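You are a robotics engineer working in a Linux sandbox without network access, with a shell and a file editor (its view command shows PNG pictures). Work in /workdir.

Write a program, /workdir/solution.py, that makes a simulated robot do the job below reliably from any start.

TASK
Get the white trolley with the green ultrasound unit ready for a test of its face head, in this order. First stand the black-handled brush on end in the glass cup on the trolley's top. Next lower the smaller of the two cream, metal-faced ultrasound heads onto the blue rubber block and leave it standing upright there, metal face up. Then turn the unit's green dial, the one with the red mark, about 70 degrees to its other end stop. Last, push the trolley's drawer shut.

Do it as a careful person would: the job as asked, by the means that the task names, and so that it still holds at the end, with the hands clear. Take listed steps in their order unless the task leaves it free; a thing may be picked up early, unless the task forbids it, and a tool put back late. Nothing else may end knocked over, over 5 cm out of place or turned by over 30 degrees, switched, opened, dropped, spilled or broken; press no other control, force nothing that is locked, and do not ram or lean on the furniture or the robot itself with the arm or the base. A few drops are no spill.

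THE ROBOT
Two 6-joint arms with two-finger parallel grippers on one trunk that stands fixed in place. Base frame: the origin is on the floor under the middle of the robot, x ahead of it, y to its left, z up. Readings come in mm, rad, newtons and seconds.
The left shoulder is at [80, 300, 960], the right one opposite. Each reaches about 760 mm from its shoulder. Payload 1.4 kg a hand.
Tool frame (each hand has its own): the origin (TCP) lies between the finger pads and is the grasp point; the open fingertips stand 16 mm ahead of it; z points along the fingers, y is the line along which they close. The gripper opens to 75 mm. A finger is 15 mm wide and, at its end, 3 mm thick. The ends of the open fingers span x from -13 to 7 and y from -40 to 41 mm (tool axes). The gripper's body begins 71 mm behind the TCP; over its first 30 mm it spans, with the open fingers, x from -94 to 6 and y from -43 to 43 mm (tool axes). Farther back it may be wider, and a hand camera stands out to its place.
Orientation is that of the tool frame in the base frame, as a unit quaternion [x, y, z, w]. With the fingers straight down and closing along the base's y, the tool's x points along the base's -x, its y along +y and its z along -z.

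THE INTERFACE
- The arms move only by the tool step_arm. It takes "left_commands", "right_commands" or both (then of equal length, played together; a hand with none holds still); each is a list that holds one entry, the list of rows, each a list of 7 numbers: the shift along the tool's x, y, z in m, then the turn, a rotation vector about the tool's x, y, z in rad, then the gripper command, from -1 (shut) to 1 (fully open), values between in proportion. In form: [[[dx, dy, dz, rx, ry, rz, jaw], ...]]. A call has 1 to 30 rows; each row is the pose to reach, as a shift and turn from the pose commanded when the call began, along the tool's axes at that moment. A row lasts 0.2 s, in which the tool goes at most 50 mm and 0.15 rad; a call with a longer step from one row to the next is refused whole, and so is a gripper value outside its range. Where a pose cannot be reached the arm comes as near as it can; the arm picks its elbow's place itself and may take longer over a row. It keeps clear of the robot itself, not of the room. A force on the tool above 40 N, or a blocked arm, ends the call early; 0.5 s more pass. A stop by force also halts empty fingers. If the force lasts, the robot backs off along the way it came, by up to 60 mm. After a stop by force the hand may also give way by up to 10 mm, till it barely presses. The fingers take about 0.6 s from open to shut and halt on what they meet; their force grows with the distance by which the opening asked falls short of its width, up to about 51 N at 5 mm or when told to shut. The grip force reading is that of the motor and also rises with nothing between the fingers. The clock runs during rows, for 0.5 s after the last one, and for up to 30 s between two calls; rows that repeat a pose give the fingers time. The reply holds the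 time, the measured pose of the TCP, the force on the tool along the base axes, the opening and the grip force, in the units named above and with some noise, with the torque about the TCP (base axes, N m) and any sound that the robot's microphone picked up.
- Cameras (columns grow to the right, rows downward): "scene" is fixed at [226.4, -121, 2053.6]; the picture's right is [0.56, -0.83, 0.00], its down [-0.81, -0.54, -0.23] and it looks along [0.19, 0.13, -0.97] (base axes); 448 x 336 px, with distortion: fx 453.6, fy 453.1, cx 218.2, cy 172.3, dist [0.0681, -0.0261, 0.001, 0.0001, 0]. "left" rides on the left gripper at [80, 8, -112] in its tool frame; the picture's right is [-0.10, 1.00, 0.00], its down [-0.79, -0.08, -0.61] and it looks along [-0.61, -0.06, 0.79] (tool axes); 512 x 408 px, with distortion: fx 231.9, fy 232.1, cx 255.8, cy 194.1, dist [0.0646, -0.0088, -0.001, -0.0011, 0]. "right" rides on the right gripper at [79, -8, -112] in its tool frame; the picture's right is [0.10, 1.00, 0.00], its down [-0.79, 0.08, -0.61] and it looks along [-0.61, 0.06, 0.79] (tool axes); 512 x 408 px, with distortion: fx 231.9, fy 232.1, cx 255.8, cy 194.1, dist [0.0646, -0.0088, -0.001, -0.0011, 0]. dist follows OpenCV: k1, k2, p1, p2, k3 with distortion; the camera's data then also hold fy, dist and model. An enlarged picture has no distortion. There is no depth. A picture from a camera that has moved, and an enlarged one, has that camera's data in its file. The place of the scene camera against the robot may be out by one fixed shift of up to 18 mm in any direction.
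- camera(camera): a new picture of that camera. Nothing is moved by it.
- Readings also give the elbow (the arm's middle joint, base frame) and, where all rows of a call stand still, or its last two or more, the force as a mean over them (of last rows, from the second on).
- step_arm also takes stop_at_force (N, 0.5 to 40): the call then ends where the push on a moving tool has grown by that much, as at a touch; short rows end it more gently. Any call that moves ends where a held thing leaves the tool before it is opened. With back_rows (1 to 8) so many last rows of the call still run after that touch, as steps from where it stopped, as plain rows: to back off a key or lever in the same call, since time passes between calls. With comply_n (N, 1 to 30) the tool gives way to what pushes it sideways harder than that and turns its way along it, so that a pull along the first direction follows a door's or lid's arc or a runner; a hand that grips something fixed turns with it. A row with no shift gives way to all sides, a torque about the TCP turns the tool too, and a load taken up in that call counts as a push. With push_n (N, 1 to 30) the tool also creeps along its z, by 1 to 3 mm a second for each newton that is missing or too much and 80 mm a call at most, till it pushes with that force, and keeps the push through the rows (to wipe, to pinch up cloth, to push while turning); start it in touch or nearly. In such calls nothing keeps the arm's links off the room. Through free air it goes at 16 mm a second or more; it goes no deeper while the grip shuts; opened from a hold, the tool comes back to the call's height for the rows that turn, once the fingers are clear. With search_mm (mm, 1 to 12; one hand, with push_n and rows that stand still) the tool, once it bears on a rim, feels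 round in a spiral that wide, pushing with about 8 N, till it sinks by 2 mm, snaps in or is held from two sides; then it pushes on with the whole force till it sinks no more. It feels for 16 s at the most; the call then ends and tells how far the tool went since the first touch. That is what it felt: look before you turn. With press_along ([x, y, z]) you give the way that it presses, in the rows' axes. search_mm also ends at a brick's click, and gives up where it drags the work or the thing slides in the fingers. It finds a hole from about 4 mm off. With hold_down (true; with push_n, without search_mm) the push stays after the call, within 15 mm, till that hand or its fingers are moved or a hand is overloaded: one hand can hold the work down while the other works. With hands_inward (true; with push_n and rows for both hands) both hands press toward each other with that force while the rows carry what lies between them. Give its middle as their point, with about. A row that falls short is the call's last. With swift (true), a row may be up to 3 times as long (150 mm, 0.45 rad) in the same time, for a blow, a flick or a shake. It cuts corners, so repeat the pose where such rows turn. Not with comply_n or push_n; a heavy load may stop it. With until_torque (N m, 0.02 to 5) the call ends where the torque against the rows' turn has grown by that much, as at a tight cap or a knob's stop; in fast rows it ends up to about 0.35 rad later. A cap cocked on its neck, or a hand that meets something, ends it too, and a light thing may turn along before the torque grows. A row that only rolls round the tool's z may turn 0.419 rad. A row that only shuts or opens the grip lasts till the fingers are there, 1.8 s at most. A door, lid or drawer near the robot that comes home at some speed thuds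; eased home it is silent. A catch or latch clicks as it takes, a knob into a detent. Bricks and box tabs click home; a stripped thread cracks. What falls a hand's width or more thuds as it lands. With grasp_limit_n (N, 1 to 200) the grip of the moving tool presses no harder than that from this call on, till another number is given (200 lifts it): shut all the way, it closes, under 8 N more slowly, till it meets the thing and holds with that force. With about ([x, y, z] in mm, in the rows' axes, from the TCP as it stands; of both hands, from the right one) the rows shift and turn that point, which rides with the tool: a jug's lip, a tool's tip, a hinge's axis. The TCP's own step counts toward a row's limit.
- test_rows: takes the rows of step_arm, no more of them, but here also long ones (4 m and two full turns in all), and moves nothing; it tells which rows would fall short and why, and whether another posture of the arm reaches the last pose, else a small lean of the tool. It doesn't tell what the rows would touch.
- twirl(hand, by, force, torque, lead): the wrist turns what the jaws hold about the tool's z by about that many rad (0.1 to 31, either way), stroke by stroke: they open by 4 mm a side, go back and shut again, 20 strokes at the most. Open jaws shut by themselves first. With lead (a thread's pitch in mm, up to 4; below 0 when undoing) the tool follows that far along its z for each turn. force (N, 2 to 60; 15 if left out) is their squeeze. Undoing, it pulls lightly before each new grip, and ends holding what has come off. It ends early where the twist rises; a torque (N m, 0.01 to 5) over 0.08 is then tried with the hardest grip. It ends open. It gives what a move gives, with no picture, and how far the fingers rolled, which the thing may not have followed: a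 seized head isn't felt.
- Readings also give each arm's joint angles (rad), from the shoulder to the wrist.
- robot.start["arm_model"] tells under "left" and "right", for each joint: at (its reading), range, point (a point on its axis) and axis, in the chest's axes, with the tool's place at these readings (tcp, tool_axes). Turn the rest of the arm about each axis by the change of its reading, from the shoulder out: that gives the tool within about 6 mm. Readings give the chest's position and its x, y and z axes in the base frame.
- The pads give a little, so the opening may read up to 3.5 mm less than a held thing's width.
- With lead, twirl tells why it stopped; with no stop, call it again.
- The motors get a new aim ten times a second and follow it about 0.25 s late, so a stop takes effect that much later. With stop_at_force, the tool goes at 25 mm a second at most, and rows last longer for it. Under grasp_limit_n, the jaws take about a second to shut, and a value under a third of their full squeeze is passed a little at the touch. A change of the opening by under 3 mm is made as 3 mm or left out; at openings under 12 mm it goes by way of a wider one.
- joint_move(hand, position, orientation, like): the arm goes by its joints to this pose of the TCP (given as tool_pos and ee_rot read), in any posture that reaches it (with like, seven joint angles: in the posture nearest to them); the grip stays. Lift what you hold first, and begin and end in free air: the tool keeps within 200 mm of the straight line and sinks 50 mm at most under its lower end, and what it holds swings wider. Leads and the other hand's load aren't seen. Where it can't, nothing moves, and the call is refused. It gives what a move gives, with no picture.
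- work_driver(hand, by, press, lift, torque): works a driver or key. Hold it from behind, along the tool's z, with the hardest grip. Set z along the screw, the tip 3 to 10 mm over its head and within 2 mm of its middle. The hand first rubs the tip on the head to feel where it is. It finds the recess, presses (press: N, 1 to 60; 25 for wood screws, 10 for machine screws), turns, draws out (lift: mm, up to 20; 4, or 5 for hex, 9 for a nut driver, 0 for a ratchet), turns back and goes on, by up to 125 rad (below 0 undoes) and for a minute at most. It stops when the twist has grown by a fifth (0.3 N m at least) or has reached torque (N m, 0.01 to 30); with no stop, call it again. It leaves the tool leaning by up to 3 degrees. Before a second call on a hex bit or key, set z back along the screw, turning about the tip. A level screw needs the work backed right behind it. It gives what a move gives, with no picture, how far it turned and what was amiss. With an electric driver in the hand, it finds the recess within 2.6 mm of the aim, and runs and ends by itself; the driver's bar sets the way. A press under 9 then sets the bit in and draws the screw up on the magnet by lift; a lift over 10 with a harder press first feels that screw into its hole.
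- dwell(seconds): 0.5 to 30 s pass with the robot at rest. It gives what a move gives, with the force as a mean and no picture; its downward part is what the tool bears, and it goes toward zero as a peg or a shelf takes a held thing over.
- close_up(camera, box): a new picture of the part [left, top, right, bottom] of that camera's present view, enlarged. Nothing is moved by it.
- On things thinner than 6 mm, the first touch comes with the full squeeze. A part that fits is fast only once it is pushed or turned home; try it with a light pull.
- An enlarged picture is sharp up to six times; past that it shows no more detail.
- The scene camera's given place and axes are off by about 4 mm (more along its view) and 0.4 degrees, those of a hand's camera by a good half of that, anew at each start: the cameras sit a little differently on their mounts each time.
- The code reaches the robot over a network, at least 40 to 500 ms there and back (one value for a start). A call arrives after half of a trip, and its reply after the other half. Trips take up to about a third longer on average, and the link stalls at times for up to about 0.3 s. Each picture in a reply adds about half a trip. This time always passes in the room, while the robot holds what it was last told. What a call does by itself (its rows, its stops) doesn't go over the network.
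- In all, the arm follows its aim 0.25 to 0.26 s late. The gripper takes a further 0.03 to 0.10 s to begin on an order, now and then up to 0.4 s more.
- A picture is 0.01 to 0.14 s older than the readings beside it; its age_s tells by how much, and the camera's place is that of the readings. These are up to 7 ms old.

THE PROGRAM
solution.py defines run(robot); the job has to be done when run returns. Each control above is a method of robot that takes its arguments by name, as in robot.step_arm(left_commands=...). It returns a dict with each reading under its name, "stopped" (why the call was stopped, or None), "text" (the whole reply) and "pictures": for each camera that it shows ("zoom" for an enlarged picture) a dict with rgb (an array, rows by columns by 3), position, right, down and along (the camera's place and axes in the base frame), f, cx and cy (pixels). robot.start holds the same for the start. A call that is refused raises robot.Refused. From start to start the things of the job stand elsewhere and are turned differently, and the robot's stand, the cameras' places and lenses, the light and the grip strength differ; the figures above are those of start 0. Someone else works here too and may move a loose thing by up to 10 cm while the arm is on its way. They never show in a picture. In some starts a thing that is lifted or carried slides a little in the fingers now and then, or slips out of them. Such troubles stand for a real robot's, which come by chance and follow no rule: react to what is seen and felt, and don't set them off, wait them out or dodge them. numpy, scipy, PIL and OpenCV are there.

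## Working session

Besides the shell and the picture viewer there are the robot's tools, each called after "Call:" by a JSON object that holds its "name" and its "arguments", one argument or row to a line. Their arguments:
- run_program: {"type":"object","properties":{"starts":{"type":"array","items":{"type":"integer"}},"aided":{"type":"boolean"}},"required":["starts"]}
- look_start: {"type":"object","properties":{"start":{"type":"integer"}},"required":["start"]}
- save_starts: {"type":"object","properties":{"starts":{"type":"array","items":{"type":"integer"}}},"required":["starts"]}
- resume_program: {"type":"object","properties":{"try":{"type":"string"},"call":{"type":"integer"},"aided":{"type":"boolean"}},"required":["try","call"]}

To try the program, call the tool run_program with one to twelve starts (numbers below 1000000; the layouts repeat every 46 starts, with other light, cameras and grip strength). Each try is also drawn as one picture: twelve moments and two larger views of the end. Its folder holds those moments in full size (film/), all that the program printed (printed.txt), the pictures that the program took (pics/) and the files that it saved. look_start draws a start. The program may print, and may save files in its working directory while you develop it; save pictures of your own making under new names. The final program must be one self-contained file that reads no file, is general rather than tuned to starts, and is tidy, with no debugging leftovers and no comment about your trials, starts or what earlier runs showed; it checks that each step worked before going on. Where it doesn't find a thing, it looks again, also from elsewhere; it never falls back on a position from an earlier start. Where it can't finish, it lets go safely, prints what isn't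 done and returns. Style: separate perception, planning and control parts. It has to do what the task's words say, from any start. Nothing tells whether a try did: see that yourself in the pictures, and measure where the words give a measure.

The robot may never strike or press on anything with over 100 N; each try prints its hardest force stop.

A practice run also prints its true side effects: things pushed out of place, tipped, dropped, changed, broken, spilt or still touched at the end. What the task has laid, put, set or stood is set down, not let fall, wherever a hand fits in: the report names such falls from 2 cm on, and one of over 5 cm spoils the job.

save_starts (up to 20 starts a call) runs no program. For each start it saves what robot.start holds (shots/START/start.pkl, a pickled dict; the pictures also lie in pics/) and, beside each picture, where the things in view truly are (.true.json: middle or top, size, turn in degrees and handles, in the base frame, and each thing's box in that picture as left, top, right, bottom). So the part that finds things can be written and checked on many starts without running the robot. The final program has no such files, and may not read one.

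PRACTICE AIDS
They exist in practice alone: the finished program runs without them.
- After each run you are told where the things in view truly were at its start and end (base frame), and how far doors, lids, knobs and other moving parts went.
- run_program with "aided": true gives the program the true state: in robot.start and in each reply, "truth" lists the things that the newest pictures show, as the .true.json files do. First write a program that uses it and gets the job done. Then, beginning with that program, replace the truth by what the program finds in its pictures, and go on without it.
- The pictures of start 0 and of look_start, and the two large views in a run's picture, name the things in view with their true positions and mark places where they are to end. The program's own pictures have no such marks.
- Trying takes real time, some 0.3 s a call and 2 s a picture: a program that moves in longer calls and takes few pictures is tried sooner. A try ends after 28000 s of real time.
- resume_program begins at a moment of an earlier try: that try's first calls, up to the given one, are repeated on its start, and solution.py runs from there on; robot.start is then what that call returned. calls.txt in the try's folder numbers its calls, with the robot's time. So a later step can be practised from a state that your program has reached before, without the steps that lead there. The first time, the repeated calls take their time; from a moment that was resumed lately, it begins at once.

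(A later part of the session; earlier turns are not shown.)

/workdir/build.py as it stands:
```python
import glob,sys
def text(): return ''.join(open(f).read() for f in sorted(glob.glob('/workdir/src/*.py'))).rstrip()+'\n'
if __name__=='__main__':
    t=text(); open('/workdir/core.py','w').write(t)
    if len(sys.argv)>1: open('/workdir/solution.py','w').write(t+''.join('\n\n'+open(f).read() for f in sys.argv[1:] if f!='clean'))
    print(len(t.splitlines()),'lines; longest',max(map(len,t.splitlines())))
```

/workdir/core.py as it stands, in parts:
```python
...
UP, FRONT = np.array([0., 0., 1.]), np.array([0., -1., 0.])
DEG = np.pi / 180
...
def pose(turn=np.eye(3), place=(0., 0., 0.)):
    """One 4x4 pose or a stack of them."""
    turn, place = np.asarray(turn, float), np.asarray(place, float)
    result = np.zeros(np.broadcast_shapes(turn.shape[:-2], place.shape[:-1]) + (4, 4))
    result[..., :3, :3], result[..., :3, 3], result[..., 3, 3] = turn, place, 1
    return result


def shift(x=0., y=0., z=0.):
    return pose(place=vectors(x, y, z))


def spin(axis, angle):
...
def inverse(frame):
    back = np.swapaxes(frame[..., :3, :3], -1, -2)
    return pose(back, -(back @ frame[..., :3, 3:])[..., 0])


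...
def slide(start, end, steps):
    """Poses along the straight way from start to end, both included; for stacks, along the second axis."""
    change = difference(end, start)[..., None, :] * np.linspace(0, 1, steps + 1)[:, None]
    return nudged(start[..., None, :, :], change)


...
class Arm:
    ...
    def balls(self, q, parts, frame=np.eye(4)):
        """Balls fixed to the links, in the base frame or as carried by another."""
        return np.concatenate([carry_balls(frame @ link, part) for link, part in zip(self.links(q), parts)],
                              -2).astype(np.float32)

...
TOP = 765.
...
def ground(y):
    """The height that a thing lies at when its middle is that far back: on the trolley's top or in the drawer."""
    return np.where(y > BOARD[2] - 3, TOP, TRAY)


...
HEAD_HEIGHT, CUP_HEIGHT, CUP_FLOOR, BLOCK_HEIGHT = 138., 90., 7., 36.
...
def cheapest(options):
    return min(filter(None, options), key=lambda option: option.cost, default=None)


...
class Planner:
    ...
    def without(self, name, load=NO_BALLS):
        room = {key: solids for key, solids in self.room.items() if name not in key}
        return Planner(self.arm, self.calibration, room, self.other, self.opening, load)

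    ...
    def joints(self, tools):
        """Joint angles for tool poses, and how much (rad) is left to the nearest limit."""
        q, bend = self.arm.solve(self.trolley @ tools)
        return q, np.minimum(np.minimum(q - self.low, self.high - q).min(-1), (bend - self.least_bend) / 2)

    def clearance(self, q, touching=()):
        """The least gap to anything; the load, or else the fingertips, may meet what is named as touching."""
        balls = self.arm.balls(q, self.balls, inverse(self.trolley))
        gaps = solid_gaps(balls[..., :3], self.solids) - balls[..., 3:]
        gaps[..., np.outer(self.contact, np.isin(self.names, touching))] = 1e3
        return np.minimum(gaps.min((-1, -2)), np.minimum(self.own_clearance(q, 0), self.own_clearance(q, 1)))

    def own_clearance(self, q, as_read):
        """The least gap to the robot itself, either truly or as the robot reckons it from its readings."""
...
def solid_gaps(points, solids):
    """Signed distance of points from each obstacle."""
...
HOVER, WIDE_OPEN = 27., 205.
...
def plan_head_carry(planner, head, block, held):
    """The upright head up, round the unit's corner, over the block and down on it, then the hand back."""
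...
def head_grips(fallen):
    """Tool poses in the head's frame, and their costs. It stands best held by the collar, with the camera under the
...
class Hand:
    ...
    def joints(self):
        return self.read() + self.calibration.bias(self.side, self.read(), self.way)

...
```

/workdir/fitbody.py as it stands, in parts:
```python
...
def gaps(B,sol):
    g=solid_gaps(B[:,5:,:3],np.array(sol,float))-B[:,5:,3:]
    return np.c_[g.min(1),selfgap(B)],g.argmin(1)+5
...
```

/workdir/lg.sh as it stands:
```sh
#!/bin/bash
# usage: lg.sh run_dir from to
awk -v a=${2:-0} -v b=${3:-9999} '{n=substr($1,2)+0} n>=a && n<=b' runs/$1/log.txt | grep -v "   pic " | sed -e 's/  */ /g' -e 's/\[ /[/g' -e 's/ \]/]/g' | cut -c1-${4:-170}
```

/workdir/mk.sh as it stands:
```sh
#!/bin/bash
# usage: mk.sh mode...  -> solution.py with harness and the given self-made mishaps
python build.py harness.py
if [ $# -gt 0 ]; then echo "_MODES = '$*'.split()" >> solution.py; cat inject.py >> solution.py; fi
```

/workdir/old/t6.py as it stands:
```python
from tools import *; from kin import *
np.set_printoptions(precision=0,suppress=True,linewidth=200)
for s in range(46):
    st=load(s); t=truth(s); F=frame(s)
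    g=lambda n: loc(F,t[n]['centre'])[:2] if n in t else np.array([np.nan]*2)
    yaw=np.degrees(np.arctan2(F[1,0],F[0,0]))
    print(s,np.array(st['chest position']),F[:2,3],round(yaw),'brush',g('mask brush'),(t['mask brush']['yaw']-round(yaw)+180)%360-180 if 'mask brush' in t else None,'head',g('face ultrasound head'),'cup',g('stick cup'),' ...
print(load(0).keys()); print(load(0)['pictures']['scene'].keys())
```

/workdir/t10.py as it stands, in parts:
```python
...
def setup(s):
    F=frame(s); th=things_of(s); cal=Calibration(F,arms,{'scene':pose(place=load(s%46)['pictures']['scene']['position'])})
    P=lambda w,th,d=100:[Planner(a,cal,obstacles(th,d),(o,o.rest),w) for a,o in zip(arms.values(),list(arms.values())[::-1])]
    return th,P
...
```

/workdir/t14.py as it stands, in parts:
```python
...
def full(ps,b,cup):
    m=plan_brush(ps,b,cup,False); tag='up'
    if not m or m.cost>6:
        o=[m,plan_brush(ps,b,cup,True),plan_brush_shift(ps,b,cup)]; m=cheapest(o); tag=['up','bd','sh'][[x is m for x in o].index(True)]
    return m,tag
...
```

```bash
cd /workdir && ./lg.sh 022_start103 86 100 150 | grep -v "align\|plan_view\|settle" | head -40; echo; ./lg.sh 022_start117 88 175 150 | grep -v "align\|plan_view\|settle" | head -110; cat t10.py
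```

```text
[86] line left at [-194.8 9.6 879.3] miss [-0.1 -0.3 0.2] [-0.1 0.2 0.1] w70.0 F[-2.8 1. 1.1] 3.7s
[87] TRUE face ultrasound head ((-190, 10, 834), -90, 1)
[87] grip (0, 35) left at [-193.3 9. 879.9] w49.0 F[-2.9 0.8 -0.2] 3.4s
[88] TRUE face ultrasound head ((-197, 10, 887), -90, 2)
[88] line left at [-198. 9.3 933.2] miss [-4.9 0.5 -8.9] [-0.1 1.6 -0.1] w49.0 F[0. -1. -3.7] 6.0s
[89] find_held Match(v[-2.07, 1.28, 9.84, 0.05] z812 s[98 80 80] f[99 92 56] e2661) 
[89] INJECT topple
[90] REPLY stopped in row 24 (left hand): the force on the tool passed its limit at 40 N (the readings are from after the stop); the commanded pose is
[90] TRUE face ultrasound head ((-252, -12, 886), -81, 38)
[90] PRINT Setback: the left arm was stopped: stopped in row 24 (left hand): the force on the tool passed its limit at 40 N (the readings are from aft
[90] REFUSED joint_move it found no way there; nothing moved
[91] TRUE face ultrasound head ((-234, -13, 895), -91, 4)
[91] travel left at [-234.6 -12.1 941.6] miss [2.4 2.4 -7.2] [-0.4 1. -1.] w49.0 F[3.5 -2.2 -0.6] dq [-0.8 -1.2 -0.1 0.7 -1.3 1.4] 12.8s
[92] TRUE face ultrasound head ((-191, 10, 841), -91, 4)
[93] TRUE face ultrasound head ((-193, 12, 839), -91, 4)
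[94] TRUE face ultrasound head ((-195, 10, 842), -90, 4)
[94] line left at [-195.3 10.2 888.7] miss [-0.6 0.2 -2.5] [-0.1 0.4 -0.5] w49.0 F[3.5 -2.1 -3.1] 10.9s
[95] TRUE face ultrasound head ((-191, 10, 834), -90, 3)
[95] line left at [-192.5 9.3 880.5] miss [2.3 -0.6 5.3] [0. -0.7 -0.3] w49.0 F[0.5 -0.1 1.] 3.8s
[96] TRUE face ultrasound head ((-194, 9, 834), -90, 1)
[96] grip (70.0,) left at [-191. 9.6 880.6] w70.0 F[0.4 0.5 0.8] 3.0s
[97] TRUE face ultrasound head ((-194, 8, 834), -90, 0)
[97] PRINT Setback: the head, as it was held, could not go onto the block

[88] TRUE face ultrasound head ((-191, 13, 834), -90, 1)
[88] grip (0, 35) left at [-193.4 11.8 879.1] w48.7 F[-0.6 0.6 -0.7] 3.7s
[89] TRUE face ultrasound head ((-197, 11, 891), -90, 2)
[89] line left at [-197.7 12.2 936.3] miss [-4.4 -0. -5.8] [-0.4 1.4 0.2] w48.7 F[-0.9 -0.2 -4.1] 6.0s
[90] find_held Match(v[0.45, -1.39, 3.98, 0.05] z819 s[97 74 75] f[99 93 58] e2497) 
[90] INJECT topple
[91] TRUE face ultrasound head ((-262, 12, 897), -84, 34)
[91] line left at [-232.8 10.8 932.1] miss [-92.9 -9. 50.5] [1. 17.3 8.] w48.7 F[-28. 16.7 11.7] 14.7s
[92] TRUE face ultrasound head ((-252, 13, 823), -96, 126)
[92] grip (68.7,) left at [-229.3 7.4 927.2] w69.7 F[-22.8 12.7 12.5] 4.5s
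[93] line left at [-225.2 -2.9 939.4] miss [-1.5 -3.1 -11.1] [-1. -0.2 4.9] w69.3 F[-11.1 10.3 -6.7] 9.1s
[94] grip (0,) left at [-227.2 -2.4 941.5] w26.3 F[-24.7 20.8 -7.8] 14.8s
[95] REPLY stopped in row 2 (left hand): the force on the tool passed its limit at 40 N (the readings are from after the stop); the commanded pose is 
[95] PRINT Setback: the left arm was stopped: stopped in row 2 (left hand): the force on the tool passed its limit at 40 N (the readings are from afte
[96] grip (51.5,) left at [-230.2 -5.7 938.] w51.5 F[2.4 -3. 0.6] 3.0s
[97] REPLY stopped in row 7 (left hand): the force on the tool passed its limit at 40 N (the readings are from after the stop); the commanded pose is 
[97] PRINT Setback: the left arm was stopped: stopped in row 7 (left hand): the force on the tool passed its limit at 40 N (the readings are from afte
[100] find_head Match(v[256.18, -10.39] z765 s[99 99 121] f[99 0 47] e399) 
[100] find_fallen_head Match(v[-236.92, 21.4, -0.32] z780 s[80 99 111] f[96 49 47] e1516) 9.5s
[100] REFUSED joint_move it found no way there; nothing moved
[101] travel left at [-497.4 184.2 1042.3] miss [6.5 9. 2.9] [0.6 -0.1 -1.8] w51.5 F[0.2 -1. 1.2] dq [-0.6 -1.7 -2.1 0.2 0.1 1.2] 25.7s
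[102] travel right at [-231.1 -1.2 982.5] miss [1.3 3.2 -2.1] [0.2 -0.5 0.] w28.4 F[-1.5 -3.3 -1.] dq [-0.1 0.6 0.3 0.5 0.5 0.4] 6.8s
[105] find_head Match(v[-225.85, 208.29] z765 s[47 99 106] f[34 8 61] e1081) 
[105] find_fallen_head Match(v[-225.89, 369.98, 4.65] z780 s[99 99 132] f[55 1 65] e1361) 9.2s
[106] travel right at [87.3 -417.7 1038.9] miss [1. 0.4 -0.5] [-0.1 -0.5 -0.4] w28.4 F[1.4 -0.4 0.8] dq [-0.2 0.1 0.3 -0.5 -0.4 0.5] 19.0s
[108] travel left at [-107.7 -81.2 878.8] miss [1.2 -1. 2.2] [-0.1 -0.7 0.] w51.5 F[-2.9 5.8 -0.5] dq [0.1 -0.4 -0.2 0.5 0.1 -0.1] 10.1s
[111] find_head Match(v[263.83, -12.66] z765 s[99 99 120] f[99 0 47] e745) 
[111] find_fallen_head Match(v[269.23, 27.27, 1.37] z780 s[95 70 68] f[97 9 50] e1128) 5.2s
[112] travel left at [-503.2 175. 1039.1] miss [-0.1 -0.5 -0.3] [-0.2 -0.2 0.4] w51.5 F[2.4 -0.3 1.] dq [0.2 -0. 0. 0. 0.2 0.3] 16.2s
[113] travel right at [75.3 -135. 921.1] miss [3.5 0.4 0.9] [-0.3 -0.5 -0.1] w28.4 F[-6.6 -1.8 -1.3] dq [-0.1 0.6 1.3 0.6 -0.6 0.] 4.9s
[116] find_head Match(v[-251.99, 249.89] z765 s[74 99 103] f[63 68 55] e786) 
[116] find_fallen_head Match(v[-240.83, 16.91, 6.08] z780 s[82 99 116] f[96 40 57] e2087) 8.7s
[117] travel right at [91.7 -416.7 1040.3] miss [5.2 1.7 0.9] [-0.4 -1.1 0.] w28.4 F[3.3 0.1 2.] dq [-0.4 -0.4 -0.4 0.8 0.8 -0.3] 16.7s
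[118] travel left at [-122.9 -112.7 936.4] miss [0.4 -0.8 2.2] [-0.3 -0.3 -0.3] w51.5 F[-0.3 1.4 1.1] dq [-0. -0.3 -0. 0.1 -0.4 -0.1] 10.5s
[121] find_head Match(v[260.09, -18.0] z765 s[99 99 122] f[96 0 50] e655) 
[121] find_fallen_head Match(v[-155.16, 29.32, 3.38] z780 s[99 99 119] f[84 38 50] e1154) 8.8s
[122] travel left at [-503.2 174.5 1040.9] miss [0.2 -0.8 1.5] [0.1 -0.1 0.] w51.5 F[1.5 0. -0.2] dq [-0.1 0.2 0.2 0.2 0. -0.1] 20.3s
[123] travel right at [-50.5 -145.5 978.6] miss [2.2 -0.3 -3.1] [-0.8 -0.3 -0.1] w28.4 F[3.8 2.2 3.1] dq [-0.2 0.7 -0.1 -0.1 0.3 -0.3] 3.9s
[126] find_head Match(v[-167.4, 78.36] z765 s[85 86 87] f[64 30 53] e441) 
[126] find_fallen_head Match(v[-232.25, 369.8, 4.73] z780 s[99 99 131] f[67 2 67] e1220) 8.8s
[127] travel right at [89.2 -417.5 1041.7] miss [3. 1. 2.3] [-0.2 -0.9 -0.1] w28.4 F[-2.4 2.4 -3.4] dq [-0.3 -0.1 0.5 -0.3 -0.6 -0.3] 15.4s
[128] travel left at [-318.5 9.8 1056.9] miss [-2. -0.3 -0.5] [0. -0.1 -0.2] w51.5 F[2.3 0.8 1.4] dq [-0.1 0.5 0.5 0.1 -0.1 -0.3] 4.8s
[131] find_head Match(v[-184.86, 278.17] z765 s[99 99 90] f[49 32 55] e294) 
[131] find_fallen_head Match(v[-235.66, 26.52, 5.77] z780 s[83 99 110] f[96 30 53] e1207) 8.4s
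[132] travel left at [-504.2 175.9 1037.6] miss [-0.6 0.6 -1.8] [-0.5 0.1 -0.] w51.5 F[-3.2 -1.9 -2.6] dq [0.3 0.4 -0. 0.1 0.2 0.3] 14.7s
[133] travel right at [-89.1 -27.7 974.7] miss [4.1 0.8 -1.2] [0. -0.9 -0.3] w28.4 F[-3.2 -0.5 0.8] dq [-0.2 0.2 0.4 -0.1 -0.8 -0.4] 4.9s
[136] find_head Match(v[-193.3, 214.79] z765 s[99 99 107] f[60 9 60] e565) 
[136] find_fallen_head Match(v[-237.87, 17.54, 6.24] z780 s[82 99 116] f[93 40 52] e1568) 9.0s
[137] travel right at [88.9 -416.8 1038.6] miss [3.3 1.8 -0.8] [-0.2 -0.6 -0.2] w28.4 F[2.8 -0.5 1.5] dq [-0.4 -0.3 -0. -0.8 0.5 -0.5] 16.7s
[138] travel left at [-165.1 -78.1 874.1] miss [-2.6 0.4 -0.7] [-0. 0.2 0.1] w51.5 F[0.5 -0.1 2.1] dq [0.1 -0.3 0.4 -0.2 0. 0.2] 9.6s
[141] find_head Match(v[263.2, -11.31] z765 s[99 99 120] f[98 0 50] e648) 
[141] find_fallen_head Match(v[-240.77, 14.68, 6.04] z780 s[44 99 87] f[97 47 48] e1337) 8.3s
[142] travel left at [-503. 175.6 1038.3] miss [0.5 -0.2 -1.1] [0.1 0. -0.1] w51.5 F[0.1 -1.4 -2.7] dq [-0.1 0.1 -0.4 -0.3 -0.1 0.] 23.0s
[143] travel right at [140. -172.6 837.2] miss [8.2 1. 1.3] [-0.1 -1.3 -0.] w28.4 F[0.5 -1.3 1.5] dq [-0.2 0.4 1.9 -0.3 -0.7 0.] 7.2s
[146] find_head Match(v[-253.28, 250.15] z765 s[74 99 103] f[60 66 56] e782) 
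[146] find_fallen_head Match(v[-195.27, 347.59, 4.44] z780 s[99 99 132] f[55 8 61] e646) 8.7s
[147] travel right at [87.3 -417.8 1038.8] miss [1.5 0.7 -0.6] [-0.3 -0.3 -0.2] w28.4 F[1.5 -1.2 0.3] dq [-0.3 -0.2 0. -0.4 0.5 -0.4] 19.1s
[148] travel left at [-41.2 -62.2 992.7] miss [-0.9 -0.8 0.9] [-0. 0.3 -0.2] w51.5 F[-1.9 4. -0.1] dq [0.1 0.3 -0.8 -0.8 -0.1 -0.1] 8.6s
[151] find_head Match(v[-193.48, 198.37] z765 s[99 99 106] f[69 1 59] e652) 
[151] find_fallen_head Match(v[-231.26, 31.73, 5.84] z780 s[89 99 115] f[86 49 53] e1758) 8.1s
[151] plan_head None 
[151] PRINT Setback: the head is out of reach
[154] find_fallen_head Match(v[-227.77, 38.13, 5.75] z780 s[95 99 108] f[79 46 52] e1546) 8.3s
[155] travel left at [-503.6 175.9 1038.4] miss [0.4 0.2 -1.] [0.1 0.1 0.3] w51.5 F[3.5 -0.4 4.4] dq [-0.2 0. 0.3 0.3 -0.2 -0.4] 16.8s
[156] travel right at [-140.2 -91.4 922.7] miss [3.6 0.3 -2.5] [-0.5 -0.4 -0.2] w28.4 F[0.6 -0.7 1.7] dq [-0.4 0.6 -0.3 -0.4 -0.2 0.5] 5.6s
[160] find_fallen_head Match(v[-238.84, 15.86, 6.15] z780 s[82 99 116] f[90 42 49] e1695) 8.1s
[161] travel right at [87.6 -415.9 1040.3] miss [2.3 2. 0.9] [-0.3 -0.6 -0.1] w28.4 F[0.6 1.7 -2.4] dq [-0.6 -0.3 0.3 -0.4 0.6 0.6] 13.2s
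[162] travel left at [-185.1 -56.1 872.] miss [3.3 -0.2 2.6] [-0.3 -0.9 0.] w51.5 F[-0.5 1.2 1.4] dq [-0.1 -0.3 0.4 0.3 -0. -0.] 9.1s
[166] find_fallen_head Match(v[-237.08, 25.47, -0.28] z780 s[84 99 116] f[98 53 43] e1136) 8.5s
[167] travel left at [-504.5 177.9 1038.5] miss [-0.8 1.4 -0.9] [0.2 0. 0.1] w51.5 F[2. 0. 1.1] dq [0.2 0. 0.3 0.4 -0.1 0.2] 17.3s
[168] travel right at [-215.4 -4.5 1014.] miss [1.9 3.5 -2.1] [0.2 -0.3 0.1] w28.4 F[-2.6 -6.1 -3.1] dq [-0.2 0.5 0.1 0.5 0.2 0.5] 5.5s
[171] find_head Match(v[-226.52, 212.09] z765 s[48 99 99] f[42 11 62] e972) 
[171] find_fallen_head Match(v[-227.68, 370.76, 4.64] z780 s[99 99 132] f[67 1 68] e1668) 8.1s
[172] travel right at [87.9 -413.7 1039.7] miss [3.2 3.9 0.3] [-0.1 -0.5 -0.3] w28.4 F[2.4 -0.3 1.4] dq [-0.8 -0.6 -0.5 -0.5 -0.5 1.] 16.0s
[173] travel left at [-323.1 119.3 1024.7] miss [-0.4 -0.4 -0.5] [0.1 0.1 -0.1] w51.5 F[-2.1 0.1 -1.8] dq [0.1 -0.1 -0.2 0. -0.2 -0.1] 3.6s
from t6 import *
import core
def setup(s):
    F=frame(s); th=things_of(s); cal=Calibration(F,arms,{'scene':pose(place=load(s%46)['pictures']['scene']['position'])})
    P=lambda w,th,d=100:[Planner(a,cal,obstacles(th,d),(o,o.rest),w) for a,o in zip(arms.values(),list(arms.values())[::-1])]
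    return th,P
if __name__=='__main__':
  for s in map(int,sys.argv[1:]):
    th,P=setup(s)
    for p in P(28,th):
      for bd in (0,1):
        for flip in (0,np.pi):
          for grip in (95,108,125):
            row=''
            for tilt in range(-30,61,10):
                lean=np.arange(-50,51,5)*DEG
                axis = th['brush'] @ brush_end(bd) @ shift(z=grip)
                axis = facing(axis[:3, 3], axis[:3, Z], -UP) @ spin(Z, lean)
                hand = spin(Y, np.pi / 2 + tilt*DEG) @ spin(Z, flip) @ shift(x=1, z=-FINGERTIP)
                lowest = carry(axis @ hand, grid((-8, 6), (-8, 8), [FINGERTIP]))[..., Z].min(1)
                grasps = axis @ shift(x=(lowest - axis[:, Z, 3] + 5) / np.cos(lean)) @ hand
                q,sp=p.joints(grasps); ok=sp>0
                if ok.any(): ok&=p.clearance(q,('board','brush','drawer'))>4
                if ok.any():
                    k=np.where(ok)[0][np.abs(lean[ok]).argmin()]
                    pl=plan_brush_place(p,th['cup'],inverse(grasps[k])@th['brush'],bd)
                    row+=' %d:L%d%s'%(tilt,round(lean[k]/DEG),'/P%.0f'%pl.clearance if pl else '')
            if row: print(s,p.arm.side,'bd',bd,'flip',int(flip>0),'grip',grip,row)
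```

```bash
cd /workdir && ls runs | wc -l; for d in runs/*/; do if [ -f $d/log.txt ]; then n=$(grep -c "review_head" $d/log.txt); inj=$(grep -c INJECT $d/log.txt); echo "$(basename $d) rh=$n inj=$inj $(grep "PRINT Setback\|PRINT Stopped" $d/log.txt | sed -e 's/PRINT //; s/Setback: //; s/the commanded.*//; s/the [a-z]* arm was stopped: stopped in row [0-9]* ([a-z]* hand)://' | cut -c1-50 | head -4 | tr '\n' ' ')"; fi; done
```

```text
59
008_start2 rh=0 inj=0 [35] Stopped: the cup is out of reach. Not done: s 
009_start0 rh=0 inj=0 [85] Stopped: the head is out of reach. Not done:  
009_start2 rh=0 inj=0 [96] Stopped: the head is out of reach. Not done:  
009_start3 rh=0 inj=0 [107] Stopped: no attempt worked. Not done: stand  
011_start0 rh=0 inj=0 
011_start2 rh=0 inj=0 
011_start9 rh=0 inj=0 
013_start13 rh=2 inj=0 [95] the right arm was stopped: a pose was out of  [109] the right arm was stopped: a pose was out of 
013_start16 rh=0 inj=0 [48] the left arm was stopped: a pose was out of i [51] the left arm was stopped: a pose was out of i [54] the left arm was stopped: a pose was out of i [57] the left arm was stopped: a pose was out of i 
013_start31 rh=2 inj=0 [126] the drawer is not shut [140] the drawer is not shut 
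013_start4 rh=2 inj=0 
013_start42 rh=0 inj=0 [35]  the held thing left the tool;  [69] Stopped: the brush was not found. Not done: s 
013_start7 rh=0 inj=0 [27] the brush has been moved [30] Stopped: the brush is out of reach. Not done: 
014_start16 rh=4 inj=0 
014_start42 rh=2 inj=0 
014_start7 rh=2 inj=0 
015_start0 rh=3 inj=2 [48] the brush is not in the fingers [148] the left arm cannot go straight there 
015_start2 rh=2 inj=2 [45] the brush is not in the fingers [144] the left arm cannot go straight there 
016_start19 rh=0 inj=1 [155] Stopped: the brush could not be brought with 
016_start3 rh=0 inj=2 [119] the head is not in the fingers [120] the left arm cannot go straight there [149] Stopped: the head is out of reach. Not done: 
017_start19 rh=2 inj=0 [36] the brush has been moved [45] the brush has been moved [53] the brush is not where it was [61] the brush is not where it was 
017_start24 rh=0 inj=0 [32] the brush has been moved [71] the left arm cannot go straight there [71] the left arm cannot go straight there [71] the left arm cannot go straight there 
018_start47 rh=0 inj=0 [36] the brush is not where it was [66] Stopped: the head is out of reach. Not done:  
018_start52 rh=3 inj=0 
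018_start54 rh=3 inj=0 
018_start56 rh=3 inj=0 
018_start58 rh=2 inj=0 [40]  the held thing left the tool;  [257] the dial is not at its other stop [384] the dial is not at its other stop [518] the dial is not at its other stop 
018_start60 rh=2 inj=0 
018_start64 rh=2 inj=0 
018_start66 rh=2 inj=0 
019_start19 rh=0 inj=0 [34] the brush is not where it was [41] the brush is not where it was [57] the brush is not in the fingers [146] Stopped: the brush could not be brought with 
019_start24 rh=2 inj=0 [46] the brush is not standing in the cup 
020_start19 rh=2 inj=0 [81] the brush is not standing in the cup 
020_start61 rh=0 inj=0 [83] the brush is not standing in the cup [228] the brush is not where it was [327] Stopped: the brush is out of reach. Not done 
020_start65 rh=2 inj=0 
021_start100 rh=3 inj=0 
021_start107 rh=3 inj=0 
021_start108 rh=4 inj=0 [117]  the held thing left the tool;  
021_start113 rh=2 inj=0 
021_start120 rh=2 inj=0 [48]  the held thing left the tool;  [115] the drawer is not shut [130] the drawer is not shut [147] the drawer is not shut 
021_start130 rh=2 inj=0 
022_start101 rh=0 inj=2 [90] the head is not in the fingers [128] Stopped: the head is out of reach. Not done: 
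022_start103 rh=2 inj=2 [90]  the force on the tool passed its limit at 40 [97] the head, as it was held, could not go onto t 
022_start117 rh=0 inj=2 [95]  the force on the tool passed its limit at 40 [97]  the force on the tool passed its limit at 40 [151] the head is out of reach [394] Stopped: the head was not found. Not done: s 
```

```bash
cd /workdir && cat > t32.py <<'E'
from t10 import *
import time
def fallen(x,y,yaw): return shift(x, y, ground(y) + 21.5) @ spin(Z, yaw) @ spin(Y, 85.6 * DEG) @ shift(z=-80)
if __name__=='__main__':
  s=101%46
  th,P=setup(s); th.pop('brush',None)
  for (x,y,yaw,d) in [(-32,-181,0.1,204),(-32,-126,.08,151),(-35,-80,0,100)]:
    head=fallen(x,y,yaw); th['head']=head
    grips,costs=head_grips(True); grasps=head@grips
    above=(TOP+85-head[Z,3])*UP-25*grasps[:,:3,Z]; paths=slide(pose(place=above)@grasps,grasps,6)
    for p in P(52,th,d):
        p=p.without('margin'); q,sp=p.joints(paths); ok=(sp.min(1)>0)&(np.abs(np.diff(q,axis=1))<.7).all((1,2))
        cl=np.full(len(ok),-99.); cl[ok]=p.clearance(q[ok],('head','tray')).min(1)
        good=np.where(cl>4)[0]; print((x,y,d),p.arm.side,'reach',ok.sum(),'clear',len(good),'max',cl.max().round(1))
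        starts=th['block']@shift(z=BLOCK_HEIGHT+HOVER)@spin(Z,np.arange(0,360,15)*DEG)
        for g in good[:12]:
            pl=cheapest(plan_head_carry(p,st,th['block'],inverse(grips[g])) for st in starts)
            print('   grip z in head',grips[g][:3,Z].round(2),'x',grips[g][:3,X].round(2),'clr',cl[g].round(),'place',pl and (round(pl.cost,1),round(pl.clearance)))
        if ok.any() and not len(good):
            g=cl.argmax(); balls=p.arm.balls(q[g],p.balls,inverse(p.trolley)); gaps=solid_gaps(balls[...,:3],p.solids)-balls[...,3:]
            gaps[...,np.outer(p.contact,np.isin(p.names,('head','tray')))]=1e3
            i=np.unravel_index(gaps.argmin(),gaps.shape); print('   worst',p.names[i[2]],'ball',i[1],'of',gaps.shape[1],balls[i[0],i[1]].round(),gaps.min().round(1),'own',p.own_clearance(q[g],0).min().round())
E
python t32.py
```

```text
(-32, -181, 204) left reach 0 clear 0 max -99.0
(-32, -181, 204) right reach 61 clear 0 max -1.8
   worst drawer ball 58 of 77 [ -46. -211.  673.    2.] -1.8 own 120.0
(-32, -126, 151) left reach 0 clear 0 max -99.0
(-32, -126, 151) right reach 58 clear 0 max -5.2
   worst drawer ball 76 of 77 [ -20. -152.  741.   12.] -5.2 own 123.0
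(-35, -80, 100) left reach 0 clear 0 max -99.0
(-35, -80, 100) right reach 67 clear 0 max -10.1
   worst drawer ball 76 of 77 [ -49. -106.  744.   12.] -10.1 own 130.0
```

```bash
cd /workdir && ./mk.sh && rm -rf runs/008* runs/009* runs/011* && df -h /workdir | tail -1
```

```text
2047 lines; longest 120
/dev/vda        252G  4.8G   77G   6% /
```

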